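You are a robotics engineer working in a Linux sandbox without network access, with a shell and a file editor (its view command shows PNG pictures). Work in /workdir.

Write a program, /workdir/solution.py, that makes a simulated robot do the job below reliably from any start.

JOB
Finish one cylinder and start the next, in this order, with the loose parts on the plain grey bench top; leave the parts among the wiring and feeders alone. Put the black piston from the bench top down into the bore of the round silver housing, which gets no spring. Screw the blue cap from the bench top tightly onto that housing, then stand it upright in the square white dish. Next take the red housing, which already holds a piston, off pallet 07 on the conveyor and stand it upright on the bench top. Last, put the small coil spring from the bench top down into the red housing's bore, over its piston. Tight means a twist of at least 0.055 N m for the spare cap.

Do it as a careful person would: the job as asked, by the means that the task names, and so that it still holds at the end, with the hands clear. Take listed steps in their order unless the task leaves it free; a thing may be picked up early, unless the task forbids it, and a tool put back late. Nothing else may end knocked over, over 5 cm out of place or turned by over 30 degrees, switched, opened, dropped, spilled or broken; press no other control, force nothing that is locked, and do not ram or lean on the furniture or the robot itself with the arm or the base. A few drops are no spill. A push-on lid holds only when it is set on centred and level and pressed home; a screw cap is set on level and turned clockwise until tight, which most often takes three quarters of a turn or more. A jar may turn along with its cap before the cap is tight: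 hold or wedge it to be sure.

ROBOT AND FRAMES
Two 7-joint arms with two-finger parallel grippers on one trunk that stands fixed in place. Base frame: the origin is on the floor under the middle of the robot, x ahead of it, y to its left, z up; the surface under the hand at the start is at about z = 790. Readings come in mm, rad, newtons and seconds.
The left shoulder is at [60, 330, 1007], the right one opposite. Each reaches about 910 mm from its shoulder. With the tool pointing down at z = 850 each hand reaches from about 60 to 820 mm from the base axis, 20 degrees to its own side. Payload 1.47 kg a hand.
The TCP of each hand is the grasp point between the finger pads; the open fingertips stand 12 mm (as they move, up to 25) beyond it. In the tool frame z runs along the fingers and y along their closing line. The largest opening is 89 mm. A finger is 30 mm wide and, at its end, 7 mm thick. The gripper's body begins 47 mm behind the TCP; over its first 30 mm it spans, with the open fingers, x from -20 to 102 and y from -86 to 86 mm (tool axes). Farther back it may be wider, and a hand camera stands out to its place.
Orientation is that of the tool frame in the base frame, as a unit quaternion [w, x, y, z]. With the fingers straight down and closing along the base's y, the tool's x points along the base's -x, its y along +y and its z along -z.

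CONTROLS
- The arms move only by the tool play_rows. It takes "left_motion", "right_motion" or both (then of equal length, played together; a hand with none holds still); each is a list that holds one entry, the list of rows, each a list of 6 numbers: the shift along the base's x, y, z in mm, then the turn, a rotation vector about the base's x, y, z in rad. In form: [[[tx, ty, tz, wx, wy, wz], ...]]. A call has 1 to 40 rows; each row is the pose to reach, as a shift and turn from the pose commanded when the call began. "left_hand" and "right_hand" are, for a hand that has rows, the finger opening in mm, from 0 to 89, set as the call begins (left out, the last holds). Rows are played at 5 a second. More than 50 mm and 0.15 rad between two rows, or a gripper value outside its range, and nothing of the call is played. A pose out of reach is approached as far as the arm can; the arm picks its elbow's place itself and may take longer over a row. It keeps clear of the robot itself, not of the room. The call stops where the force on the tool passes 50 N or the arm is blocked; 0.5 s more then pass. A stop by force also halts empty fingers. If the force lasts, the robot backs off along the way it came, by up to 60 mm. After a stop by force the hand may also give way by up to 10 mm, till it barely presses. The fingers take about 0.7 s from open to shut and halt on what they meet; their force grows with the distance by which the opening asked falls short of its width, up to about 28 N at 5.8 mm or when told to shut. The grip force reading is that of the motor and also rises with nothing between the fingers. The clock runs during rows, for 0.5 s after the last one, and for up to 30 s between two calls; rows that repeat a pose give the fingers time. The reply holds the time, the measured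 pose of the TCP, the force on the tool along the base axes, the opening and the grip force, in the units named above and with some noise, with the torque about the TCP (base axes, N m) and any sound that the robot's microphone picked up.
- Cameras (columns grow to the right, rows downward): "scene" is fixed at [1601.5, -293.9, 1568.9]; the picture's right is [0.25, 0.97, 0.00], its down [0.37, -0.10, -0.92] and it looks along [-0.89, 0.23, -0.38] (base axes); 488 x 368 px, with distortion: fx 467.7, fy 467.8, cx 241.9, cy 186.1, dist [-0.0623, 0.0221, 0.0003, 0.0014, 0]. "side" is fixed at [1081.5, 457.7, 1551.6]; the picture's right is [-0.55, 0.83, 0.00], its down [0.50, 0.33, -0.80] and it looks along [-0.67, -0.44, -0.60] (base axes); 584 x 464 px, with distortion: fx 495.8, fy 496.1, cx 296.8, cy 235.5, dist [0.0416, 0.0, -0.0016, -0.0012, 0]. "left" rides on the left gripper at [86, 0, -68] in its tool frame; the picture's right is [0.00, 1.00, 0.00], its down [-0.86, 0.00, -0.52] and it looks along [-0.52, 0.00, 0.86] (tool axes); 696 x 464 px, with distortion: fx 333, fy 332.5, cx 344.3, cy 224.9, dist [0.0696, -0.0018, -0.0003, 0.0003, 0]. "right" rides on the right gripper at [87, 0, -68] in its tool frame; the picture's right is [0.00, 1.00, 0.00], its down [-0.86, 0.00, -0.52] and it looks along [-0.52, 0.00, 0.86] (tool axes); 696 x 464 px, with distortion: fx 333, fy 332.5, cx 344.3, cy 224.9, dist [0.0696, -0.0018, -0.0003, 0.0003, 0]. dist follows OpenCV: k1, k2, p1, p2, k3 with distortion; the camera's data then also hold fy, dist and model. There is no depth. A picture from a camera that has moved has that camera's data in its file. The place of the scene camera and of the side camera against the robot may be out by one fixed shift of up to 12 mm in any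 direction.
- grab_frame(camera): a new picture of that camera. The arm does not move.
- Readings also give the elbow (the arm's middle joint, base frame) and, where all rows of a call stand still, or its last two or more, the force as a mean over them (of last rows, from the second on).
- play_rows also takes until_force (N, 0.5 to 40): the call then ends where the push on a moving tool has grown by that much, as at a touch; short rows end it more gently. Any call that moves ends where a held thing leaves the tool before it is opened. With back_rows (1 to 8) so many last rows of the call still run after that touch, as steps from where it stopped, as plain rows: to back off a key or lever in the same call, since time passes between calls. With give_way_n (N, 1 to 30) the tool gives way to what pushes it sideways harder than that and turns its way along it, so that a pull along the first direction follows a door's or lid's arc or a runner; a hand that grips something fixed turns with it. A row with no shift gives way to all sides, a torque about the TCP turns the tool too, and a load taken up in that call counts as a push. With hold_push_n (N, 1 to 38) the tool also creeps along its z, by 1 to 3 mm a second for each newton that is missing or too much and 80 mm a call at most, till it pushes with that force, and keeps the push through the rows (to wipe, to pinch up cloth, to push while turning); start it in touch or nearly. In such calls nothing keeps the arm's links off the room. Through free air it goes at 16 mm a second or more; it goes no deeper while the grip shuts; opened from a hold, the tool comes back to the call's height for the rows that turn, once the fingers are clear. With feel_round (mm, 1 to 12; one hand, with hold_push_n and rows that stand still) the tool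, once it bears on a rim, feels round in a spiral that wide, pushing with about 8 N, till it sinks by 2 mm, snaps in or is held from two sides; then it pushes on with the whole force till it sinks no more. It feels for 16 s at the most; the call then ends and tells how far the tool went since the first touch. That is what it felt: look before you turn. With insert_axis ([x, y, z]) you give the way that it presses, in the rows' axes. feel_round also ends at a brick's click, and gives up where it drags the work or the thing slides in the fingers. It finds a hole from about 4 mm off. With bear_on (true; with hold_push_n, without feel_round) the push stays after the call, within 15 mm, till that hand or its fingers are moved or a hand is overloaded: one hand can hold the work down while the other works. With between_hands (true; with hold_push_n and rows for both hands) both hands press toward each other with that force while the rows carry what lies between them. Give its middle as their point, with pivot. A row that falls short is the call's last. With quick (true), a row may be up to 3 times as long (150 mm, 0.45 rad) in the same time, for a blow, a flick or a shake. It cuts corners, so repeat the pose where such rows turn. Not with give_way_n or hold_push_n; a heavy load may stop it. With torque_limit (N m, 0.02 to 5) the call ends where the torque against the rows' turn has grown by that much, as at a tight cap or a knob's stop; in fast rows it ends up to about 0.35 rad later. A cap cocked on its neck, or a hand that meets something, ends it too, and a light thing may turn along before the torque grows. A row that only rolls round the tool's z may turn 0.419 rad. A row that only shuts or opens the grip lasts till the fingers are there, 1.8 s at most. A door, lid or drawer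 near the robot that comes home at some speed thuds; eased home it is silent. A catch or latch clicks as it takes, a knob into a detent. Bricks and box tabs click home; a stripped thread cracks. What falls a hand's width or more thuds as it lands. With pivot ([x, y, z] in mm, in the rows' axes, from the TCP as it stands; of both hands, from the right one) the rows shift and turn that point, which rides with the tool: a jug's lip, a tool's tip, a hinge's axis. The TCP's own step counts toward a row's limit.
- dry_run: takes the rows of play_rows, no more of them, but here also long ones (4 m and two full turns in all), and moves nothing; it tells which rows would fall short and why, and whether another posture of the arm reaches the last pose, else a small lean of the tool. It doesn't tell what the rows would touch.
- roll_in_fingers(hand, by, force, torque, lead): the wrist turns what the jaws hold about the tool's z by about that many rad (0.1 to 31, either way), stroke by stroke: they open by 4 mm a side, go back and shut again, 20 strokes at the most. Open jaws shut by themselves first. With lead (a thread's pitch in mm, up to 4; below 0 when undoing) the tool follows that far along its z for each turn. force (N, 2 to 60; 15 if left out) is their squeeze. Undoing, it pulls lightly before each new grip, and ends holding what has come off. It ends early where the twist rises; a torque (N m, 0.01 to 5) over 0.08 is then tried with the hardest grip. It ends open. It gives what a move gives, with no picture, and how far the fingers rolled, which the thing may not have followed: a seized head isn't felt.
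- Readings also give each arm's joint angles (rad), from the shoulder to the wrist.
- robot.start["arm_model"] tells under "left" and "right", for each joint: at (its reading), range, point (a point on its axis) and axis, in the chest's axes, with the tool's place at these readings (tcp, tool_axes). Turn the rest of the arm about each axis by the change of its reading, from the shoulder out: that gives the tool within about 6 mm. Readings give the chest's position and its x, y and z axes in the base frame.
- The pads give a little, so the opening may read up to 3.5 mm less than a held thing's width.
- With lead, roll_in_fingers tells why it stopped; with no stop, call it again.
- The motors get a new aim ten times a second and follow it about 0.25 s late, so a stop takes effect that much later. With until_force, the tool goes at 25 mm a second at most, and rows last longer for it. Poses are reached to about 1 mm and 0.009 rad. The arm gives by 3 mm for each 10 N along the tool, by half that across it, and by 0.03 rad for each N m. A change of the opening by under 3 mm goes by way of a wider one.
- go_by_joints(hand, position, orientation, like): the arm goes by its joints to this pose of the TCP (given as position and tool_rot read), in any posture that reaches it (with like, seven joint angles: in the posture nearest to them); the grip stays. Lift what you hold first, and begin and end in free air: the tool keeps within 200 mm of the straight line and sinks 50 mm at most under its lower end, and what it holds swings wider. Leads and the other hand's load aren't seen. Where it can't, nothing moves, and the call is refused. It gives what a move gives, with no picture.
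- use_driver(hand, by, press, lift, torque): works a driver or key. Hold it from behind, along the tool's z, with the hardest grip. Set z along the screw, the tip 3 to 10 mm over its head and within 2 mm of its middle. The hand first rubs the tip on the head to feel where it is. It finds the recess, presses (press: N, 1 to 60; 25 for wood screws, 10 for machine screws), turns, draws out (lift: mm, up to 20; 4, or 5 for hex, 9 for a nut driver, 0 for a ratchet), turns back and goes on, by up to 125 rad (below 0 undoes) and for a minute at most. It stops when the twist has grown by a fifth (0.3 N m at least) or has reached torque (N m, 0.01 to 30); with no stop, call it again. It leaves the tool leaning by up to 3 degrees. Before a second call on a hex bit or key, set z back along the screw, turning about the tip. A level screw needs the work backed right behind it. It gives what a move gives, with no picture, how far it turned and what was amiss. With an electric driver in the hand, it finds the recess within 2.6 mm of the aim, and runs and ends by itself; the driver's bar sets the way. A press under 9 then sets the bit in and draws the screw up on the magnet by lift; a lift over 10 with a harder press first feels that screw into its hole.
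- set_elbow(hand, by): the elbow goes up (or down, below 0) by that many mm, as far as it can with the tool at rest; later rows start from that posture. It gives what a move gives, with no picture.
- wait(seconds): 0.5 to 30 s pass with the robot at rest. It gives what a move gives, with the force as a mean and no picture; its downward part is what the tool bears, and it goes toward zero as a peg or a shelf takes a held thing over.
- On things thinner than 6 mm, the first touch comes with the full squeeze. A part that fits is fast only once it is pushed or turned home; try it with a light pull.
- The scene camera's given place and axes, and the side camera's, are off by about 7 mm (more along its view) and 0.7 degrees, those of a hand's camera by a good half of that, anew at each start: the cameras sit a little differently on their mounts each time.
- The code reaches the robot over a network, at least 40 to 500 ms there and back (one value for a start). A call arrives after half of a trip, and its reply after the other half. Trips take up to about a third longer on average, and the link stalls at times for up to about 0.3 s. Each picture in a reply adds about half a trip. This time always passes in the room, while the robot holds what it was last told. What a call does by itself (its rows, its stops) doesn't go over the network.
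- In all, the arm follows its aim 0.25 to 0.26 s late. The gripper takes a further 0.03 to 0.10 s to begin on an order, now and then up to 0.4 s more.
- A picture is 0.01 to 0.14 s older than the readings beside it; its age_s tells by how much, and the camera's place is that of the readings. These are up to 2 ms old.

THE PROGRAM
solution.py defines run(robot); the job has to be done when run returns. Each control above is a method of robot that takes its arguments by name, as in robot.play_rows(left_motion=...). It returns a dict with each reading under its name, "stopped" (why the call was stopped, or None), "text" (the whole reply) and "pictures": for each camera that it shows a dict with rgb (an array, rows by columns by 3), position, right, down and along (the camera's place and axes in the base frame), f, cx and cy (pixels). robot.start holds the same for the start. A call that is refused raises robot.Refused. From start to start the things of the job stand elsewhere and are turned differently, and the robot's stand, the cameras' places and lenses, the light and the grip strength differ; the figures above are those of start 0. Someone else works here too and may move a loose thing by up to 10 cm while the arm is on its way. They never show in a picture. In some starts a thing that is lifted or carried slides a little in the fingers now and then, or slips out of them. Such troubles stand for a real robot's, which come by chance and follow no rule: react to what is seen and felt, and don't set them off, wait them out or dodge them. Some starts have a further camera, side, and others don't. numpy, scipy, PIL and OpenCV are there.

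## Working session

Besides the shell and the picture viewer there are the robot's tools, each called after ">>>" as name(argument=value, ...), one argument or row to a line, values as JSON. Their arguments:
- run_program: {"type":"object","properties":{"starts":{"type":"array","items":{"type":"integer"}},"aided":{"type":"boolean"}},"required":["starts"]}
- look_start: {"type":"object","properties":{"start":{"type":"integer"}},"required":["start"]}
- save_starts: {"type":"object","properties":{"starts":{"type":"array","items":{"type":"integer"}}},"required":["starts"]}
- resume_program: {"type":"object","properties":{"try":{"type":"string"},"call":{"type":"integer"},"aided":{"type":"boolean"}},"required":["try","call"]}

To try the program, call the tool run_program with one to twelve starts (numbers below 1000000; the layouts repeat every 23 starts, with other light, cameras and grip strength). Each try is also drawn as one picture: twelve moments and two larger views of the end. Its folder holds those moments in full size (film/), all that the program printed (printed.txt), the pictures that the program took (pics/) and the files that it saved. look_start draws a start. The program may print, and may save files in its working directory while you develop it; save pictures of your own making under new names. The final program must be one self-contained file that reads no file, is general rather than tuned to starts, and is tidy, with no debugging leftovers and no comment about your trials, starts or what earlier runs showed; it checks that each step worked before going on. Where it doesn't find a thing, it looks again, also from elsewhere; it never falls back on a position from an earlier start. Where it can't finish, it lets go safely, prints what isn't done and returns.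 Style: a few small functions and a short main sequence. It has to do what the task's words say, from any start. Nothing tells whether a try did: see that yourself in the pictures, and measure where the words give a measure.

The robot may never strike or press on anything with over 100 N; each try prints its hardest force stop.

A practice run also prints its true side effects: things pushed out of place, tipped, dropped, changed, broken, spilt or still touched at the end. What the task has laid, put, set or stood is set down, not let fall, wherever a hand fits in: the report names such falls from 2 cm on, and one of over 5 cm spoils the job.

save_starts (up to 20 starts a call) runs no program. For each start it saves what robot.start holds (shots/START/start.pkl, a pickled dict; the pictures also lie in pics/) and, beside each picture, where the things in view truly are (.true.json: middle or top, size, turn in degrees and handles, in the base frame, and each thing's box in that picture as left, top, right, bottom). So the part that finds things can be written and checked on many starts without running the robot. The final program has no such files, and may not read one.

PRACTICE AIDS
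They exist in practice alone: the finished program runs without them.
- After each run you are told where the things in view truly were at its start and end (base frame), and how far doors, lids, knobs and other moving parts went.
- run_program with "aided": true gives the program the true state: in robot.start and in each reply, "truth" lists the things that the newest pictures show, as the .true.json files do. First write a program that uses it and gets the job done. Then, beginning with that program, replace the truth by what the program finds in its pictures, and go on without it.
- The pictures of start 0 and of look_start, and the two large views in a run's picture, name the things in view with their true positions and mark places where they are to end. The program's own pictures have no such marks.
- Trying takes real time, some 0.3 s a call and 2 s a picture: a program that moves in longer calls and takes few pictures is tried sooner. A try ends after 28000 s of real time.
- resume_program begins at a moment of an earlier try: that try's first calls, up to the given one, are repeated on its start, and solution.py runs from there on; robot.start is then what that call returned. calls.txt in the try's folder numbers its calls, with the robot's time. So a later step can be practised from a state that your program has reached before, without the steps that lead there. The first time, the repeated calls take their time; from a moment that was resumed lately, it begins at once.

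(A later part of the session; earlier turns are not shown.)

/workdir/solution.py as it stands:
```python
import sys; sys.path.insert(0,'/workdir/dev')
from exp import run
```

```bash
cd /workdir; cat dev/main.py
```

```text
"""Finishes one cylinder (piston, cap, dish) and starts the next (red housing, spring).

Lengths are in mm and angles in degrees. A thing's place is its foot: the middle of its underside.
"""
from contextlib import suppress

import cv2
import numpy as np
from numpy.linalg import norm
from scipy.optimize import least_squares
from scipy.spatial.transform import Rotation

UP = np.array([0., 0., 1.])
BENCH = 790.          # first guess of the bench's height
MIDDLE = (410, 0)     # both arms reach well around here
CLEARANCE = 44        # a carried thing passes this high over the bench
BORE_DEPTH = 25       # height of a housing's rim
CAP_HEIGHT = 8
CAPPED_HEIGHT = 29
ROD_TOP = 27          # of a piston in its housing
TIGHT = 0.09          # N m, with a margin over the 0.055 that is asked for

# How things look: colour channel, least score of a match, and layers (shade, radius, bottom, top)
# that are painted one over the other.
RINGS = [(-.3, 20, 0, 25), (1, 20, 25, 25), (-1, 17.75, 25, 25), (1, 12, 25, 25), (-.7, 10.5, 25, 25)]
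LOOKS = {
    'piston': ('grey', .7, [(-1, 9.8, 0, 3.5), (-1, 4.2, 0, 24)]),
    'housing': ('grey', .5, RINGS),
    'cap': ('blue', .7, [(1, 20, 5.5, 8), (0, 4.5, 6, 6)]),
    'cylinder': ('blue', .7, [(1, 20, 26.5, 29), (0, 4.5, 27, 27)]),
    'dish': ('grey', .5, [(1, 40, 10, 10), (-.3, 37, 10, 10)]),
    'red housing': ('red', .5, [(1, 20, 0, 25), (0, 4.5, 20, 27)]),
    'rod': ('grey', .5, [(1, 4, 27, 27), (.3, 1.7, 27, 27)]),
    'spring': ('grey', .63, [(1, 7, 0, 17)]),
}
# How far the axis of a thing leans when it has fallen over. Its foot is then the point under its middle.
LEANS = {'piston': 105, 'spring': 90, 'cap': 180}
# How things are gripped: their width, and the fingertips' height over their foot.
GRIPS = {'piston': (8.7, 16), 'housing': (40, 12.5), 'cap': (40, 4.5), 'cylinder': (40, 14),
         'red housing': (40, 12.5), 'spring': (14, 10)}


class Trouble(Exception):
    """A step did not work out."""


class Blocked(Trouble):
    """An arm did not get where it was sent."""


class Missing(Trouble):
    """A thing was not found."""


# ---------------------------------------------------------------- seeing

def blur(image, sigma):
    return cv2.GaussianBlur(image, (0, 0), sigma)


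def direction(heading):
    return np.array([np.cos(np.radians(heading)), np.sin(np.radians(heading)), 0])


def grid(centre, cells, res):
    """A level square of points around the centre."""
    x, y = np.mgrid[-cells:cells + 1, -cells:cells + 1] * res
    return np.dstack([x, y, 0 * x]) + centre


class View:
    """A hand camera's picture, with the camera's place corrected for the error of its mount."""

    def __init__(self, picture, mount):
        self.picture = picture
        self.lens = np.array([[picture['f'], 0, picture['cx']], [0, picture['fy'], picture['cy']], [0, 0, 1]])
        self.remount(mount)
        rgb = picture['rgb'].astype(np.float32)
        r, g, b = np.moveaxis((rgb / 128) ** 2.2, 2, 0)
        self.channels = {'grey': rgb.mean(2) / np.median(rgb[:250].mean(2)),
                         'blue': (b - (r + g) / 2) / (r + g + b + .03),
                         'red': (r - np.maximum(g, b)) / (r + g + b + .03)}

    def remount(self, mount):
        axes = Rotation.from_matrix(np.transpose([self.picture[k] for k in ('right', 'down', 'along')]))
        self.eye = self.picture['position'] + axes.apply(mount[:3])
        self.axes = (axes * Rotation.from_rotvec(mount[3:6])).as_matrix()

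    def project(self, points):
        x, y, z = np.moveaxis((points - self.eye) @ self.axes, -1, 0)
        x, y = x / np.maximum(z, 1), y / np.maximum(z, 1)
        k1, k2, p1, p2, k3 = self.picture['dist']
        r = np.minimum(x * x + y * y, 4)
        s = 1 + r * (k1 + r * (k2 + r * k3))
        u = x * s + 2 * p1 * x * y + p2 * (r + 2 * x * x)
        v = y * s + 2 * p2 * x * y + p1 * (r + 2 * y * y)
        return np.float32(self.lens[0, 0] * u + self.lens[0, 2]), np.float32(self.lens[1, 1] * v + self.lens[1, 2])

    def shows(self, points):
        """Which points lie in the part of the picture that the fingers leave free."""
        u, v = self.project(points)
        rows, columns = self.picture['rgb'].shape[:2]
        return (u > 0) & (u < columns - 1) & (v > 0) & (v < .6 * rows)

    def sample(self, channel, points):
        return cv2.remap(self.channels[channel], *self.project(points), cv2.INTER_CUBIC, borderMode=cv2.BORDER_REPLICATE)

    def ring(self, channel, centre, radius):
        turns = np.linspace(0, 2 * np.pi, 48, endpoint=False)
        return self.sample(channel, centre + radius * np.dstack([np.cos(turns), np.sin(turns), 0 * turns]))

    def outline(self, channel):
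        """Rays (camera axes) along the outline of the largest patch of that colour."""
        image = cv2.resize(self.channels[channel], None, fx=3, fy=3, interpolation=cv2.INTER_CUBIC)
        level = max((np.percentile(image, 99.9) + np.median(image)) / 2, .25)
        contours = cv2.findContours(np.uint8(image > level), cv2.RETR_EXTERNAL, cv2.CHAIN_APPROX_NONE)[0]
        contours = [c for c in contours if cv2.contourArea(c) > max(2500, .85 * cv2.contourArea(cv2.convexHull(c)))]
        if not contours:
            raise Trouble(f'nothing {channel} is in view')
        pixels = max(contours, key=cv2.contourArea)
        pixels = (pixels[np.linspace(0, len(pixels) - 1, 120).astype(int)] - 1.) / 3
        rays = cv2.undistortPoints(pixels, self.lens, np.array(self.picture['dist']))[:, 0]
        return np.c_[rays, np.ones(len(rays))]


def miss(eye, rays, bottom, top):
    """By how much (x + iy) each ray misses a stretch of a thing's axis, all in that thing's frame."""
    slope = (rays[..., 0] + 1j * rays[..., 1]) / (rays[..., 2] + 1e-9)
    at_bottom = complex(*eye[:2]) + slope * (bottom - eye[2])
    rise = -(at_bottom * slope.conj()).real / (abs(slope) ** 2 + 1e-9)
    return at_bottom + slope * np.clip(rise, 0, top - bottom)


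def fit_outlines(views, kind, foot, mount, doubt):
    """The foot and camera mount that best explain a coloured thing's outlines, and the misfit in pixels.

    doubt holds the standard deviations of the given mount (six numbers) and foot (three).
    """
    channel, _, ((_, radius, bottom, top), *_) = LOOKS[kind]
    outlines = [view.outline(channel) for view in views]
    start, doubt = np.r_[mount, foot, 0], np.r_[doubt, .5]      # the last is how far blur eats into an outline

    def errors(x):
        gaps = []
        for view, outline in zip(views, outlines):
            view.remount(x[:6])
            gap = abs(miss(view.eye - x[6:9], outline @ view.axes.T, bottom, top)) - radius
            gaps.append(gap * view.lens[0, 0] / norm(x[6:9] - view.eye) + x[9])
        return np.r_[np.concatenate(gaps), (x - start) / doubt]

    fit = least_squares(errors, start, x_scale=doubt)
    print('fit', fit.x[:3], np.degrees(fit.x[3:6]), fit.x[6:], fit.fun.std())
    return fit.x[6:9], fit.x[:6], fit.fun.std()


def edges(image, res):
    sigma = max(.6 / res, 1)
    return blur(image, sigma) - blur(image, 3 * sigma)


def grain(image, res, faint):
    """The direction of fine lines, be they bright or dark, as a doubled angle."""
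    x, y = np.gradient(blur(image, max(.2 / res, .5)), res)
    weight = x * x + y * y + (faint * min(1, .5 / res)) ** 2
    return blur(np.dstack([(x * x - y * y) / weight, 2 * x * y / weight]), .8 / res)


def coil_templates(eye, rays, res, heading):
    """The expected grain of the spring and the window to compare."""
    if heading is None:
        coils = [miss(eye, rays, z, z) + 1e-6 for z in np.linspace(.5, 16.5, 12)]
        lines = sum((c / abs(c)) ** 2 * np.exp(-(abs(c) - 6.5) ** 2 / 1.3) for c in coils)
        lines, window = lines / (abs(lines) + .7), abs(miss(eye, rays, 0, 17)) < 9.5
    else:
        lines = np.exp(2j * np.radians(heading)) * (abs(miss(eye, rays, 0, 17)) < 6.5)
        window = abs(miss(eye, rays, -4, 21)) < 11
    yield blur(np.float32(np.dstack([lines.real, lines.imag])), .8 / res), [window]


def solid_templates(kind, eye, rays, res):
    """The expected edges of a thing and the windows to compare; for the square dish, at each turn."""
    layers = [(shade, radius, miss(eye, rays, *span)) for shade, radius, *span in LOOKS[kind][2]]
    for turn in np.exp(1j * np.radians(np.arange(0, 90, 3))) if kind == 'dish' else [1]:
        image = np.zeros(rays.shape[:2], np.float32)
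        for shade, radius, offset in layers:
            x, y = abs((offset * turn).real), abs((offset * turn).imag)
            distance = np.maximum(x, y) if kind == 'dish' else abs(offset)
            image += np.clip((radius - distance) / res + .5, 0, 1) * (shade - image)
        image = edges(image, res)
        window = blur(abs(image), 1 / res) > .08 * abs(image).max()
        yield image, [window & (x > y), window & (x <= y)] if kind == 'dish' else [window]


def templates(kind, eye, points, foot, res, heading):
    eye, rays = eye - foot, points - eye
    if heading is not None:
        axes = Rotation.from_euler('ZY', [heading, LEANS[kind]], degrees=True).as_matrix()
        eye, rays = (eye - 7 * UP) @ axes + LOOKS[kind][2][-1][3] / 2 * UP, rays @ axes
    return coil_templates(eye, rays, res, heading) if kind == 'spring' else solid_templates(kind, eye, rays, res)


def match(view, kind, guess, span, res, heading=None):
    """The score (up to 1) and foot of the best match within span of the guess: upright, or lying at a heading."""
    channel, _, layers = LOOKS[kind]
    centre = guess + UP * layers[0][3]
    reach, size = round(span / res), round((layers[0][1] * 1.4 + 14) / res)
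    image = view.sample(channel, grid(centre, reach + size, res))
    faint = .06 if heading is None else .15     # a lying spring casts a striped shadow
    image, noise = (grain(image, res, faint), .1) if kind == 'spring' else (edges(image, res), .01)
    image = np.atleast_3d(image)
    power = (image ** 2).sum(2) + noise ** 2
    score = 0
    for expected, windows in templates(kind, view.eye, grid(centre, size, res), guess, res, heading):
        parts = [(np.atleast_3d(expected) * w[..., None], np.float32(w)) for w in windows]
        score = np.maximum(score, np.min([
            cv2.matchTemplate(image, part, cv2.TM_CCORR)
            / np.sqrt((part ** 2).sum() * cv2.matchTemplate(power, w, cv2.TM_CCORR)) for part, w in parts], 0))
    score *= view.shows(grid(centre, reach, res))
    i, j = np.add(np.unravel_index(score[1:-1, 1:-1].argmax(), (2 * reach - 1,) * 2), 1)
    fine = [(a - c) / min(2 * (a - 2 * b + c), -1e-9) for a, b, c in (score[i - 1:i + 2, j], score[i, j - 1:j + 2])]
    return float(score[i, j]), guess + res * np.r_[np.clip(fine, -1, 1) + [i - reach, j - reach], 0]


def match_fallen(view, kind, guess):
    """The score, foot and heading of the thing on its side or, for the cap, upside down."""
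    score, foot, heading = max(((*match(view, kind, guess, 30, .4, h), h) for h in range(0, 360, 10)), key=lambda m: m[0])
    if kind == 'cap':       # its top is plain and its underside ribbed
        shades = [view.ring('grey', foot + CAP_HEIGHT * UP, radius).mean() for radius in range(8, 18)]
        is_true = np.std(shades) > .04 * np.mean(shades)
    else:                   # what also matches beside it is a long edge
        is_true = all(match(view, kind, foot + 18 * direction(heading + s), 1, .4, heading)[0] < score / 2 for s in (-90, 90))
    print('fallen', kind, round(score, 2), is_true, foot, heading)
    return is_true * (score + .1 * (kind == 'spring')), foot, heading


def identify(view, kind, guess, handled):
    """The foot and heading of the thing in a close view; no heading if it stands, no foot if it is not there.

    A thing that was handled may have fallen over or landed on another.
    """
    found = [match_fallen(view, kind, guess)] if handled and kind in LEANS else []
    for lift in range(0, 26 if handled and kind != 'spring' else 1, 5):
        score, foot = match(view, kind, guess + lift * UP, 20, .8)
        if kind != 'dish':
            score, foot = match(view, kind, foot, 2, .3)
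        found.append((score - .07 * (lift > 0), foot, None))
    score, foot, heading = max(found, key=lambda f: f[0])
    print('identify', kind, round(score, 2), foot - guess * UP, heading)
    is_piston = kind == 'spring' and heading is None and match(view, 'rod', foot - 3 * UP, 3, .25)[0] > .43
    return foot if score > LOOKS[kind][1] and not is_piston else None, heading


def clutter(view, centre, span):
    """Points on the bench around the centre, and how much there is to see at each."""
    points = grid(centre + 4 * UP, span, 1.)
    return points, np.maximum(abs(edges(view.sample('grey', points), 1)) - .006, 0)


def on_plain_bench(view, kind, foot):
    points, busy = clutter(view, foot, 90)
    gap = norm(points - foot, axis=2) - 1.4 * LOOKS[kind][2][0][1]
    return np.mean(blur(busy, 3)[(gap > 8) & (gap < 32) & view.shows(points)] > .002) < .6


def sightings(views, kind, height, lost_at):
    """Places that may hold the thing, the likeliest first: on the plain bench, or near where a coloured one was lost."""
    span, res = (110, 1.5) if kind == 'dish' else (38, .8)
    found = []
    for view in views:
        for tile in grid([*view.eye[:2], height], 380 // span // 2 + 1, 2 * span - 6).reshape(-1, 3):
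            if view.shows(grid(tile, 2, span / 2)).any():
                score, foot = match(view, kind, tile, span, res)
                is_near = lost_at is not None and LOOKS[kind][0] != 'grey' and norm(foot - lost_at) < 120
                if score > .58 * LOOKS[kind][1] and (is_near or on_plain_bench(view, kind, foot)):
                    found.append((score, foot))
    return [foot for _, foot in sorted(found, key=lambda f: -f[0])]


def specks(views, near):
    """Places on the bench where something small lies by itself in whatever pose, the nearest first."""
    found = []
    for view in views:
        points, busy = clutter(view, np.r_[view.eye[:2], near[2]], 300)
        _, _, boxes, middles = cv2.connectedComponentsWithStats(np.uint8(blur(busy, 2) > .016))
        places = [points[round(y), round(x)] for (*_, wide, high, area), (x, y) in zip(boxes, middles)
                  if 260 < area < 1500 and max(wide, high) < 62]
        found += [place for place in places if view.shows(place) and on_plain_bench(view, 'spring', place)]
    return sorted(found, key=lambda place: norm(place - near))


# ---------------------------------------------------------------- moving

def orientation(yaw, tilt, roll=0):
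    """Fingers down and camera toward the robot, then leaned forward by tilt and turned by yaw."""
    return Rotation.from_euler('ZYX', [yaw, -tilt, roll], degrees=True) * Rotation.from_euler('Y', np.pi)


def fingertips(opening):
    """How far the fingertips stand beyond the TCP."""
    return np.interp(opening, [0, 13, 25, 38, 45, 60, 89], [24.8, 25.3, 25.1, 24.2, 23.5, 21.3, 12.2])
< truncated lines 302-494 >
....views = []
        for arm, y in ((self.right, -230), (self.left, 110)):
            self.use(arm=arm)
            for x in np.linspace(270, 720 - height, 700 // height):
                view = arm.look(np.array([x, y + shift, self.bench]), (0, 0, height), 10 * arm.sign, grip=89)
                self.views.append((arm, view))

    def likely(self, kind, views, count):
        """That many places in those views that may hold the thing; twice as many if it may have fallen over."""
        taken = [self.places[k] for k in ('cylinder', 'red housing') if kind == 'spring' and k in self.places]
        places, lists = [], [sightings(views, kind, self.bench, self.places.get(kind))]
        if kind in self.handled and kind in LEANS:
            lists.insert(0, specks(views, self.places.get(kind, self.middle)))
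        for number, candidates in enumerate(lists, 1):
            for place in candidates:
                is_new = all(norm((place - other)[:2]) > 22 for other in taken + places)
                if is_new and any(arm.reaches(place) for arm in self.arms) and len(places) < number * count:
                    places.append(place)
        return places

    def surveyed(self, kind):
        for arm, view in self.views:
            view.remount(arm.mount)
        return self.likely(kind, [view for _, view in self.views], 10 if kind == 'spring' else 3)

    def guesses(self, kind):
        """Yields places worth a close look: the last known, those around it, then anywhere."""
        known = [self.places[kind]] if kind in self.places else self.surveyed(kind)
        if known:
            yield known[0]
            with suppress(Blocked):
                yield from self.likely(kind, [self.use(known[0]).look(known[0], (-20, 0, 190))], 2)
            yield from known[1:]
        for _ in range(0 if self.left.load or self.right.load else 2):
            self.survey()
            yield from self.surveyed(kind)

    def find(self, kind, *goals):
        """Locates a thing by a close look, with an arm that suits the goals too; gives that arm and its view."""
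        for guess in self.guesses(kind):
            for _ in range(3):
                guess, foot = np.r_[guess[:2], self.bench], None
                with suppress(Blocked):
                    arm = self.use(guess, *goals)
                    if arm.reaches(guess):
                        view = arm.look_closely(guess, kind)
                        foot, heading = identify(view, kind, guess, kind in self.handled)
                if foot is None:
                    break
                if norm((foot - guess)[:2]) < 8:
                    self.places[kind], self.headings[kind] = foot, heading
                    return arm, view
                guess = foot
        self.places.pop(kind, None)
        raise Missing(f'the {kind} cannot be found')

    def calibrate(self, arm):
        """Finds the error of a hand camera's mount, and the bench's height, by looking at the cap and touching it."""
        cap = self.places.pop('cap', None)
        if cap is None:
            self.survey()
            cap = next(self.guesses('cap'), None)
        if cap is None:
            raise Missing('the cap cannot be found')
        self.use(arm=arm)
        poses = [((-30, 60, 150), -90, 0), ((40, 0, 85), -90, 0), ((0, -40, 85), 0, 0),
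                 ((0, -50, 120), 0, -25), ((40, 30, 85), 80, 0), ((0, 0, 105), 80, 20)]
        views = [arm.look(cap, offset, arm.easy_yaw(cap, extra), tilt, grip=89) for offset, extra, tilt in poses]
        doubt = [5, 5, 8, .008, .008, .008, 30, 30]
        cap, _, misfit = fit_outlines(views, 'cap', cap, arm.mount, doubt + [3])
        if misfit > .7:
            raise Trouble('the views of the cap disagree')
        cap[2] = arm.touch_top(cap + CAP_HEIGHT * UP, arm.easy_yaw(cap, 40)) - CAP_HEIGHT
        self.places['cap'], arm.mount, _ = fit_outlines(views, 'cap', cap, arm.mount, doubt + [.001])
        self.bench = cap[2]
        arm.rise(self.bench + 85)

    def free_yaw(self, arm, view, kind):
        """The yaw at which the fingers have most room beside the thing."""
        foot, half = self.places[kind], GRIPS[kind][0] / 2
        points, busy = clutter(view, foot, 60)
        for _, radius, *span in LOOKS[kind][2]:
            busy[abs(miss(view.eye - foot, points - view.eye, 0, span[1])) < radius + 6] = 0
        offset = (points - foot) @ [1, 1j, 0]

        def cost(extra):
            local = offset * np.exp(-1j * np.radians(arm.easy_yaw(foot, extra)))
            return busy[(abs(local.real) < 19) & (abs(local.imag) < half + 26)].sum() + abs(extra) / 90

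        return arm.easy_yaw(foot, min(range(-90, 90, 15), key=cost))

    def grip(self, arm, kind, foot, yaw, tilt=0, height=None):
        """Takes hold of the thing at that foot and lifts it."""
        width, height = GRIPS[kind][0], height or GRIPS[kind][1]
        self.handled.add(kind)
        turn = orientation(yaw, tilt)
        tcp = foot + height * UP - turn.apply([0, 0, fingertips(width)])
        arm.go([*tcp[:2], min(arm.aim[2], tcp[2] + 65)], yaw, tilt, grip=width + 16)
        arm.settle(tcp + (34 - height) * UP)
        if arm.feel_down(tcp, force=5):
            raise Trouble(f'something is in the way beside the {kind}')
        arm.settle(tcp)
        arm.move(grip=0)
        if not arm.holds(kind):
            raise Trouble(f'the fingers missed the {kind}')
        arm.load, arm.hang = kind, turn.inv().apply(foot - arm.read('position')) * [1, 0, 1]
        self.places.pop(kind, None)
        arm.rise(tcp[2] + CLEARANCE)

    def pick(self, kind, goal=None):
        """Picks a thing up from the bench with an arm that also reaches the goal, and gives that arm."""
        if goal and goal not in self.places:
            self.find(goal)
        target = self.places.get(goal, self.middle)
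        try:
            arm, view = self.find(kind, target)
        except Missing:
            if kind in self.handled and goal in GRIPS:
                self.uncover(goal)
            raise
        if self.headings[kind] is not None:
            self.stand_up(arm, view, kind)
            raise Trouble(f'the {kind} had fallen over')
        self.grip(arm, kind, self.places[kind], self.free_yaw(arm, view, kind))
        if not arm.reaches(target):
            raise Trouble(f'the {kind} has to go to the other arm')
        return arm

    def release(self, arm):
        if arm.load and arm.foot()[2] < self.bench + 100:
            self.places[arm.load] = np.r_[arm.foot()[:2], self.bench]
        arm.move(grip=min(arm.read('grip_width') + 12, 89))
        arm.load = None
        arm.rise(self.bench + 85)

    def set_down(self, arm, foot):
        """Lowers the load till it stands there, and lets go."""
        arm.go(arm.over(foot + CLEARANCE * UP))
        arm.go(arm.over(foot + 20 * UP), step=10)
        if not arm.feel_down(arm.over(foot - 10 * UP)):
            raise Trouble(f'the {arm.load} met no support')
        self.release(arm)

    def free_spot(self, arm):
        """A free spot of the bench that both arms reach."""
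        view = arm.look(self.middle, (0, 0, 190), arm.easy_yaw(self.middle, 20), arm.tilt)
        points, busy = clutter(view, self.middle, 140)
        busy[~view.shows(points)] = .03
        away = norm((points - self.middle)[..., :2], axis=2)
        cost = blur(busy, 26) * 1000 + away / 500 + (away > 80) * 1000
        return np.r_[points.reshape(-1, 3)[cost.argmin(), :2], self.bench]

    def stand(self, arm):
        self.set_down(arm, self.free_spot(arm))

    def stand_up(self, arm, view, kind):
        """Grips a fallen thing across its axis, and leans the hand back till the thing tips onto its base."""
        foot = self.places[kind]
        if kind == 'cap':
            yaw, ahead, height, first, last = self.free_yaw(arm, view, kind), 13, 6.3, 24, -75
        else:
            extra = (arm.sign * (self.headings[kind] + 180 - arm.easy_yaw(foot)) + 110) % 360 - 110
            yaw, ahead, height, first, last = arm.easy_yaw(foot, np.clip(extra, -95, 235)), -8, 3.5, 8, -58
        spot = self.free_spot(arm)
        self.grip(arm, kind, foot + ahead * direction(yaw), yaw, first, height)
        arm.go(arm.over(spot + CLEARANCE * UP), arm.easy_yaw(spot, 20))
        arm.hang[0] -= 17
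        arm.go(tilt=last)
        self.set_down(arm, spot)

    def uncover(self, housing):
        """Takes a housing away from what leans on it, and tips off what lies on it."""
        spot = self.free_spot(self.use(self.middle))
        arm = self.pick(housing)
        arm.go(arm.aim - 15 * UP, tilt=-55)
        arm.go(arm.aim + 15 * UP, tilt=0)
        self.set_down(arm, spot)

    def empty_hands(self):
        """Leaves both hands empty and clear of the bench."""
        for arm in self.arms:
            if arm.load and arm.holds(arm.load):
                arm.rise(self.bench + CLEARANCE + arm.hang[2])
                self.stand(arm)
            elif arm.load or arm.aim[2] < self.bench + 80:
                self.release(arm)


# ---------------------------------------------------------------- the steps and their checks

def get_ready(cell):
    for arm in cell.arms:
        if not arm.mount.any():
            cell.calibrate(arm)


def is_ready(cell):
    return all(arm.mount.any() for arm in cell.arms)


def insert_piston(cell):
    arm = cell.pick('piston', 'housing')
    cell.find('housing')
    arm.feel_in(cell.places['housing'] + BORE_DEPTH * UP, 13.5, .7)
    cell.release(arm)


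def piston_is_in(cell):
    """The rod shows black in the middle of the bore, and nothing covers the bore's bright edge."""
    _, view = cell.find('housing')
    rod = view.ring('grey', cell.places['housing'] + ROD_TOP * UP, 3)
    edge = view.ring('grey', cell.places['housing'] + BORE_DEPTH * UP, 11.2)
    print('piston in', np.median(rod) / np.median(edge), np.percentile(edge, 10) / np.median(edge))
    return np.median(rod) < .28 * np.median(edge) < .5 * np.percentile(edge, 10)


def screw_cap_on(cell):
    arm = cell.pick('cap', 'housing')
    cell.find('housing')
    rim = cell.places['housing'] + BORE_DEPTH * UP
    arm.gauge_load(rim)
    arm.feel_in(rim, 5, 1.2)
    arm.move(yaw=arm.yaw - 90, hold_push_n=6)
    arm.resync()
    sunk = rim[2] - arm.foot()[2]
    print('turned', sunk)
    cell.release(arm)
    if sunk > 2.5:
        cell.places['cylinder'] = cell.places.pop('housing')


def cap_is_on(cell):
    return 'cylinder' in cell.places


def tighten_cap(cell):
    """Presses the cylinder onto the bench, so that it holds, and turns the cap under the fingertips."""
    arm, _ = cell.find('cylinder')
    top = np.r_[cell.places['cylinder'][:2], cell.bench + CAPPED_HEIGHT]
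    arm.touch_top(top, arm.easy_yaw(top, arm.sign * 80))
    print('top', arm.read('position')[2] - fingertips(20) - top[2])
    for _ in range(3):
        arm.move(hold_push_n=30)
    twists = [0, 0]
    while len(twists) < 5 or min(twists[-2:]) < TIGHT and len(twists) < 8:
        arm.move(yaw=arm.yaw - 30, hold_push_n=30)
        twists.append(arm.read('wrist_torque')[2])
    print('twist', twists[2:], arm.read('position') - top - fingertips(20) * UP)
    is_seated = arm.read('position')[2] - fingertips(20) < top[2] + 1.5
    cell.twist = min(twists[-2:]) if is_seated else 0
    arm.resync()
    arm.go(arm.aim + 20 * UP, step=4)
    arm.rise(cell.bench + 85)


def cap_is_tight(cell):
    return cell.twist >= TIGHT


def fill_dish(cell):
    arm = cell.pick('cylinder', 'dish')
    cell.find('dish')
    cell.set_down(arm, cell.places['dish'] + 3 * UP)


def dish_is_filled(cell):
    cell.find('cylinder')
    cell.find('dish')
    return norm((cell.places['cylinder'] - cell.places['dish'])[:2]) < 14


def locate_on_pallet(cell, arm):
    """The red housing's foot, from two far views and a close one; None if it is not on the conveyor."""
    doubt = [1e-6] * 6 + [300] * 3
    for shift in (0, -50, 40):
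        arm.rise(min(arm.aim[2] + 70, cell.bench + 280))
        arm.go([420, 100, cell.bench + 360], grip=89)
        views = [arm.look(np.array([x, y + shift, cell.bench + 360]), (0, 0, 0), yaw, 15)
                 for x, y, yaw in ((520, 170, 40), (480, 330, 10))]
        with suppress(Trouble):
            foot = views[1].eye + views[1].axes @ views[1].outline('red').mean(0) * 350
            foot, _, misfit = fit_outlines(views, 'red housing', foot, arm.mount, doubt)
            if misfit < 2 and foot[2] > cell.bench + 100:
                arm.go(yaw=arm.easy_yaw(foot, 65), tilt=-25)
                views.append(arm.look(foot, (15, 0, 100), arm.yaw, arm.tilt))
                foot, _, misfit = fit_outlines(views, 'red housing', foot, arm.mount, doubt)
                if misfit < 2:
                    return foot


def fetch_red_housing(cell):
    arm = cell.use(arm=cell.left)
    foot = locate_on_pallet(cell, arm)
    if foot is None:
        arm = cell.pick('red housing')
    else:
        cell.grip(arm, 'red housing', foot, arm.yaw, arm.tilt)
        arm.go([*(cell.middle[:2] + [0, 100]), arm.aim[2]])
    cell.stand(arm)


def red_housing_stands(cell):
    return 'red housing' in cell.places and bool(cell.find('red housing'))


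def insert_spring(cell):
    arm = cell.pick('spring', 'red housing')
    _, view = cell.find('red housing')
    housing = cell.places['red housing']
    rod = match(view, 'rod', housing, 4, .25)[1]
    arm.feel_in(housing + .8 * (rod - housing) + ROD_TOP * UP, 9.5, 1.2)
    cell.release(arm)


def spring_is_in(cell):
    """The coils hide the bore's red wall all round the rod."""
    _, view = cell.find('red housing')
    housing = cell.places['red housing']
    score, rod = match(view, 'rod', housing, 4, .25)
    coils, edge = view.ring('red', rod + 23 * UP, 6), view.ring('red', housing + BORE_DEPTH * UP, 11.2)
    print('spring in', score, np.percentile(coils, 80) / np.median(edge))
    return score > LOOKS['rod'][1] and np.percentile(coils, 80) < .25 * np.median(edge)


STEPS = [(get_ready, is_ready), (insert_piston, piston_is_in), (screw_cap_on, cap_is_on), (tighten_cap, cap_is_tight),
         (fill_dish, dish_is_filled), (fetch_red_housing, red_housing_stands), (insert_spring, spring_is_in)]


def achieve(cell, step, is_done):
    """Repeats a step till its check holds; tells whether that came about."""
    for tries_left in range(10, -1, -1):
        try:
            cell.empty_hands()
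            if is_done(cell):
                return True
            if tries_left:
                step(cell)
        except (Trouble, cell.robot.Refused) as trouble:
            print(f'{step.__name__}: {trouble}')
    return False


def run(robot):
    cell = Cell(robot)
    for number, (step, is_done) in enumerate(STEPS):
        if not achieve(cell, step, is_done):
            print('Not done: ' + ', '.join(step.__name__ for step, _ in STEPS[number:]))
            break
    for arm in cell.arms:
        with suppress(Trouble, robot.Refused):
            cell.park(arm)
```

```bash
cd /workdir; cat dev/exp.py; head -c 2500 runs/044_start0/trace.txt; echo; cat dev/dev.sh dev/build.sh dev/wrap.py; ls runs | tail -5
```

```text
import numpy as np,main,wrap
from main import UP,Rotation
def fk(robot,a):
    M=robot.start['arm_model'][a.side];J=M['joints'] if 'joints' in M else M
    q=a.read('joint angles');R=Rotation.identity();t=np.zeros(3);P=[]
    for j,x in zip(J,q):
        p=np.array(j['point'],float);P.append(R.apply(p)+t)
        r=Rotation.from_rotvec(np.array(j['axis'])*(x-j['at']));t=R.apply(p-r.apply(p))+t;R=R*r
    return np.array(P)+robot.start['chest position']
def entry(robot):
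    c=main.Cell(robot);M=robot.start['arm_model']['left'];main.print('model',{k:str(v)[:150] for k,v in M.items()})
    for a in c.arms:
        c.use(arm=a)
        for spot in ((410,0),(460,-50*-a.sign*-1),(360,60*a.sign)):
            p=np.array([*spot,900.]);o=[]
            for extra in (20,-10,-35,-60):
                a.move(p,a.easy_yaw(p,extra),0);s=a.move(tilt=-75);P=fk(robot,a)[:,2]-a.read('position')[2]
                r=robot.set_elbow(hand=a.side,by=200);a.reply=r;a.resync();Q=fk(robot,a)[:,2]-a.read('position')[2]
                o.append(f'{extra}:{P[3:6].round().astype(int)}>{Q[3:6].round().astype(int)}{"!" if s else ""}');a.move(tilt=0)
            main.print(f'{a.side} {spot} '+' '.join(o))
def run(robot): wrap.run(robot,entry)
>>> model {'at': '[0.92642, -0.54873, -0.30613, 1.84045, -0.16319, 1.82561, -2.52026]', 'range': '[[-3.05433, 3.05433], [-2.02458, 2.05949], [-3.05433, 3.05433], [-0.05236, 3.15905], [-3.05433, 3.05433], [-1.65806, 3.10669], [-3.05433, 3.05433]]', 'point': '[[60.0, 330.0, 0.0], [60.0, 330.0, 0.0], [-31.8, 452.2, 250.0], [6.5, 427.6, 276.1], [267.6, 256.0, 436.5], [267.6, 256.0, 436.5], [329.4, 211.8, 339.', 'axis': '[[0.0, 0.0, -1.0], [0.7995, 0.6007, 0.0], [0.3133, -0.4171, -0.8532], [0.6078, 0.7783, -0.1572], [-0.7867, 0.5634, -0.2522], [0.5823, 0.813, 0.0], [0.', 'slides': '[False, False, False, False, False, False, False]', 'tcp': '[329.4, 211.8, 189.7]', 'tool_axes': '[[-1.0, 0.0002, 0.0], [0.0002, 1.0, 0.0], [0.0, 0.0, -1.0]]'}
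1 2.9 r [ 280.9 -397.3 1151. ] F [0.6 0.3 0.6] Tz 0.02 g 88.7 q7 -1.953 [ 0.2 -0.8 -0.3  2.1 -0.2  1.8] {'right_hand': 89.0}  
2 6.2 l [410.6  -2.  897. ] F [-0.2 -0.4  0.7] Tz -0.01 g 88.7 q7 -0.88 [ 0.8  0.1 -0.   2.1  0.   0.9]   
3 9.3 l [409.9   0.4 899.6] F [0.2 0.6 0.2] Tz -0.02 g 88.7 q7 -2.602 [ 0.5  0.2 -0.2  2.4  1.7  1.2]   

#!/bin/bash
printf "import sys; sys.path.insert(0,'/workdir/dev')\nfrom ${1:-wrap} import run\n" > /workdir/solution.py
#!/bin/bash
grep -v -E "^\s+print\('[a-z ]+'," /workdir/dev/main.py > /workdir/solution.py; python -m py_compile /workdir/solution.py; grep -n 'print(' /workdir/solution.py; wc -l /workdir/solution.py
"""dev wrapper: logs calls, pictures and truth to files"""
import sys,pickle,builtins,traceback,numpy as np,cv2
sys.path.insert(0,'/workdir/dev')
np.set_printoptions(precision=2,suppress=True,linewidth=200)
cv2.setNumThreads(1)
import main
NAMES={'piston':'large piston','housing':'housing','cap':'spare cap','cylinder':'housing','dish':'weighing dish','red housing':'red','spring':'coil spring'}
class Spy:
    def __init__(s,robot):
        s.robot=robot;s.start=robot.start;s.Refused=robot.Refused;s.f=open('trace.txt','w');s.n=0;s.pics=[];s.T={};s.last={};s.cells=[];s.note(robot.start)
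    def note(s,r):
        for t in r.get('truth') or []:
            if 'centre' not in t and t['name']!='weighing dish': continue
            n=t['name'];p=np.array(t.get('centre') or t['top'],float)
            if n=='large-bore housing':
                reds=[np.array(u['top'][:2]) for u in r['truth'] if u['name']=='housing red']
                silv=[np.array(u['top'][:2]) for u in r['truth'] if u['name']=='housing silver']
                if any(np.linalg.norm(q-p[:2])<14 for q in reds): n='red'
                elif any(np.linalg.norm(q-p[:2])<14 for q in silv): n='housing'
                else: n='red' if p[2]>900 or ('red' in s.T and np.linalg.norm(s.T['red'][0]-p)<15) else 'housing'
            s.T[n]=(p,t.get('tilt'),t.get('yaw'))
    def log(s,*a): print(*a,file=s.f,flush=True)
    def __getattr__(s,name):
        f=getattr(s.robot,name)
        def call(**k):
            r=f(**k);s.n+=1;s.note(r)
            if name=='grab_frame':
                s.pics.append(dict(n=s.n,pic=r['pictures'][k['camera']],hand=k['camera'],truth=r.get('truth')))
                now={n:v for n,v in s.T.items() if n in NAMES.values()}
                ch={n:v for n,v in now.items() if n not in s.last or np.abs(s.last[n][0]-v[0]).max()>2.5 or (s.last[n][1] or 0)!=(v[1] or 0)}
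                s.last.update(ch)
                s.log(s.n,'PIC',len(s.pics)-1,k['camera'],' '.join(f'{n}:{v[0].astype(int)}t{v[1]}' for n,v in ch.items()))
                for a in (s.cells[0].arms if s.cells else []):
                    if a.load and NAMES[a.load] in s.T:
                        p,t,_=s.T[NAMES[a.load]];half={'piston':12,'cap':4,'cylinder':12.5,'red housing':12.5,'spring':8.5}[a.load]
                        s.log('>>> inhand',a.load,a.turn.inv().apply(p-half*main.UP-a.foot()).round(1),'tilt',t)
            else:
                h='left' if 'left_motion' in k or k.get('hand')=='left' else 'right'
                o={a:b for a,b in k.items() if 'motion' not in a}
                s.log(s.n,r['t'],h[0],np.array(r[h+'_position']),'F',np.array(r[h+'_contact_force']),'Tz',r[h+'_wrist_torque'][2],'g',r[h+'_grip_width'],'q7',r[h+'_joint angles'][6],np.round(r[h+'_joint angles'][:6],1),o or '',r['stopped'] or '',r['text'].split('chest axes')[1].partition('\n')[2][:160].replace('\n',' '))
            return r
        return call
def run(robot,entry=None):
    spy=Spy(robot);cells=spy.cells
    def pr(*a): spy.log('>>>',*a); (builtins.print(*a) if len(a)==1 else None)
    main.print=pr
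    m0=main.identify
    def identify(view,kind,guess,handled):
        f,h=m0(view,kind,guess,handled)
        t=spy.T.get(NAMES.get(kind))
        if f is not None: spy.log('   match',kind,'0.99',f,'err',(f-t[0])[:2] if t else '')
        return f,h
    main.identify=identify
    i0=main.Cell.__init__
    def init(c,r): i0(c,r);cells.append(c)
    main.Cell.__init__=init
    try: (entry or main.run)(spy)
    finally:
        mounts={a.side:a.mount for a in cells[0].arms} if cells else {}
        for p in spy.pics:
            p['pic']=dict(p['pic']);p['pic']['rgb']=cv2.imencode('.png',p['pic']['rgb'])[1]
        pickle.dump(dict(pics=spy.pics,mounts=mounts,bench=cells[0].bench if cells else 790),open('pics.pkl','wb'))
043_start0
043_start1
043_start4
043_start9
044_start0
```

```bash
cd /workdir; sed -n 298,498p dev/main.py
```

```text
def fingertips(opening):
    """How far the fingertips stand beyond the TCP."""
    return np.interp(opening, [0, 13, 25, 38, 45, 60, 89], [24.8, 25.3, 25.1, 24.2, 23.5, 21.3, 12.2])


class Arm:
    def __init__(self, robot, side):
        self.robot, self.side, self.reply = robot, side, robot.start
        self.sign = 1 if side == 'left' else -1
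        self.shoulder = np.array([60, 330 * self.sign])
        self.mount = np.zeros(6)
        self.load = None
        self.hang = np.zeros(3)     # the load's foot in the tool frame
        self.yaw = self.tilt = 0.
        self.resync()

    def read(self, name):
        return np.array(self.reply[f'{self.side}_{name}'])

    def resync(self):
        """Takes the measured pose as the commanded one."""
        self.aim, self.turn = self.read('position'), Rotation.from_quat(np.roll(self.read('tool_rot'), -1))
        yaw, pitch, roll = (self.turn * orientation(0, 0)).as_euler('ZYX', degrees=True)
        self.yaw, self.lean = self.yaw + (yaw - self.yaw + 180) % 360 - 180, (-pitch, roll)

    def strain(self, place):
        """How far a place is from where the arm works best."""
        return abs(norm(place[:2] - self.shoulder) - 470)

    def reaches(self, place):
        return self.strain(place) < 230

    def easy_yaw(self, place, extra=0):
        """A yaw well within the wrist's range at that place; extra may be from -90 to 200."""
        x, y = place[:2] - self.shoulder
        return np.degrees(np.arctan2(y, x)) + self.sign * (110 + extra)

    def move(self, to=None, yaw=None, tilt=None, step=None, grip=None, **options):
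        """Moves in a straight line; tells why it stopped early, if it did."""
        step = step or (15 if self.load else 40)
        self.tilt = self.tilt if tilt is None else tilt
        start = np.r_[self.aim, self.yaw, self.lean]
        goal = np.r_[self.aim if to is None else to, self.yaw if yaw is None else yaw, self.tilt, 0]
        count = int(max(norm((goal - start)[:3]) / step, norm((goal - start)[3:]) / 7.5)) + 1
        if grip is not None:
            options[f'{self.side}_hand'] = float(grip)
        calls = 1 + max(count // 41, int(abs(goal[3] - start[3]) // 165))
        for poses in np.array_split(np.linspace(start, goal, count + 1)[1:], calls):
            rows = [np.r_[p[:3] - self.aim, (orientation(*p[3:]) * self.turn.inv()).as_rotvec()].tolist() for p in poses]
            self.reply = self.robot.play_rows(**{f'{self.side}_motion': [rows]}, **options)
            self.aim, self.yaw, self.lean = poses[-1, :3], poses[-1, 3], poses[-1, 4:]
            self.turn = orientation(self.yaw, *self.lean)
            stopped = self.reply['stopped']
            if stopped or norm(self.read('position') - self.aim) > 8:
                self.resync()
                return stopped or 'fell short'

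    def go(self, to=None, yaw=None, tilt=None, **options):
        """A move through free air, which has to arrive with its load."""
        stopped = self.move(to, yaw, tilt, **options)
        self.check_load()
        if stopped == 'fell short' or 'left the tool' in str(stopped):      # also said of a thing that was only touched
            stopped = self.move(to, yaw, tilt, **options)
        if stopped:
            raise Blocked(f'the {self.side} arm did not get through: {stopped}')

    def check_load(self):
        if self.load and not self.holds(self.load):
            raise Trouble(f'the {self.load} slipped out of the fingers')

    def holds(self, kind):
        return -4 < self.read('grip_width') - GRIPS[kind][0] < 2.5

    def settle(self, to):
        """Goes to a point, and corrects what the servos leave over."""
        self.go(to)
        for _ in range(2):
            error = self.read('position') - to
            if norm(error) < .9:
                break
            self.aim = self.aim + .4 * error
            self.go(to)

    def feel_down(self, to, force=3):
        """Creeps to the point; tells whether something was touched on the way."""
        touched = self.move(to, step=1.5, until_force=force)
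        self.check_load()
        return bool(touched)

    def touch_top(self, top, yaw):
        """Sets the fingertips on a cap whose top should be there; gives its true height."""
        tcp = top + fingertips(20) * UP
        self.go([*tcp[:2], self.aim[2]], yaw, 0, grip=20)
        self.settle(tcp + 10 * UP)
        if not self.feel_down(tcp - 5 * UP):
            raise Trouble('the cap is not where it was')
        return self.read('position')[2] - fingertips(20)

    def gauge_load(self, rim):
        """Touches the load on a rim, off its middle, to learn how low it hangs."""
        spot = rim + self.turn.apply([0, 5, 0])
        self.settle(self.over(spot + 12 * UP))
        if not self.feel_down(self.over(spot - 6 * UP)):
            raise Trouble('the housing is not where it was')
        print('gauge', self.foot() - rim)
        self.hang = self.hang + self.turn.inv().apply((rim[2] - self.foot()[2]) * UP)

    def sink(self, height):
        """Lowers the load's foot toward that height for as long as it yields."""
        last = np.inf
        while self.aim[2] < last - .4:
            last = self.aim[2]
            if not self.feel_down([*self.aim[:2], self.over(height * UP)[2]]):
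                break

    def feel_in(self, mouth, depth, play):
        """Lowers the load's foot that deep into a mouth, by light touches where the mouth most likely is."""
        spots = grid(mouth, 24, .25)
        away = norm(spots - mouth, axis=2)
        odds = np.exp(-(away / .6) ** 2) + .01 * np.exp(-(away / 3.5) ** 2)
        if self.foot()[2] > mouth[2] + 10:
            self.settle(self.over(mouth + 14 * UP))
            self.feel_down(self.over(mouth + 4 * UP))
        for _ in range(20):
            spot = spots.reshape(-1, 3)[blur(odds, 3).argmax()]
            self.settle(self.over(np.r_[spot[:2], max(self.foot()[2], mouth[2]) + 2.5]))
            self.sink(mouth[2] - depth)
            print('feel', self.load, spot - mouth, self.foot() - mouth)
            if self.foot()[2] < mouth[2] - .45 * depth:
                return
            odds *= 1 - .9 * np.exp(-(norm((spots - self.foot())[..., :2], axis=2) / play) ** 4)
        raise Trouble(f'the {self.load} does not go in')

    def rise(self, height):
        if self.aim[2] < height - 3:
            self.go([*self.aim[:2], height], step=15)

    def look(self, place, offset, yaw=None, tilt=0, **options):
        """A picture with the place at that offset from the TCP, in tool axes."""
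        yaw = self.easy_yaw(place) if yaw is None else yaw
        self.go(place - orientation(yaw, tilt).apply(offset), yaw, tilt, **options)
        return View(self.robot.grab_frame(camera=self.side)['pictures'][self.side], self.mount)

    def look_closely(self, place, kind):
        """A picture from close by, with the load low and beside the thing."""
        height = CLEARANCE + self.hang[2] if self.load else 85
        side = np.sign(direction(self.easy_yaw(place) + 90) @ (place - self.aim))
        return self.look(place, (30, 80 * side, height) if kind == 'dish' else (55, 0, height))

    def foot(self):
        """Where the load's foot is."""
        return self.read('position') + self.turn.apply(self.hang)

    def over(self, foot):
        """The TCP's place that puts the load's foot there."""
        return foot - self.turn.apply(self.hang)


class Cell:
    """The two arms, and what is known of the things on the bench."""

    def __init__(self, robot):
        self.robot = robot
        self.left, self.right = self.arms = Arm(robot, 'left'), Arm(robot, 'right')
        self.bench = BENCH
        self.places = {}
        self.headings = {}
        self.handled = {'cylinder'}
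        self.views = []
        self.surveys = 0
        self.twist = 0

    @property
    def middle(self):
        return np.array([*MIDDLE, self.bench])

    def park(self, arm):
        spot = np.array([280, 400 * arm.sign, self.bench + 360])
        if arm.load:
            arm.move([*arm.aim[:2], self.bench], step=3, until_force=3)
            self.release(arm)
        if norm(arm.aim - spot) > 20:
            arm.rise(self.bench + 85)
            arm.move(spot, arm.easy_yaw(spot, -60), 0, grip=89)

    def use(self, *places, arm=None):
        """The loaded arm, else one that reaches the first place and suits all; the other one gets out of its way."""
        arm = arm or min(self.arms, key=lambda a: (not a.load, not a.reaches(places[0]), max(map(a.strain, places))))
        self.park(self.right if arm is self.left else self.left)
        return arm

    def survey(self):
        """Pictures of the whole working area, from other places each time."""
        height, shift = [(190, 0), (140, 40), (250, -30)][self.surveys % 3]
        self.surveys += 1
        self.views = []
        for arm, y in ((self.right, -230), (self.left, 110)):
            self.use(arm=arm)
            for x in np.linspace(270, 720 - height, 700 // height):
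                view = arm.look(np.array([x, y + shift, self.bench]), (0, 0, height), 10 * arm.sign, grip=89)
                self.views.append((arm, view))
```

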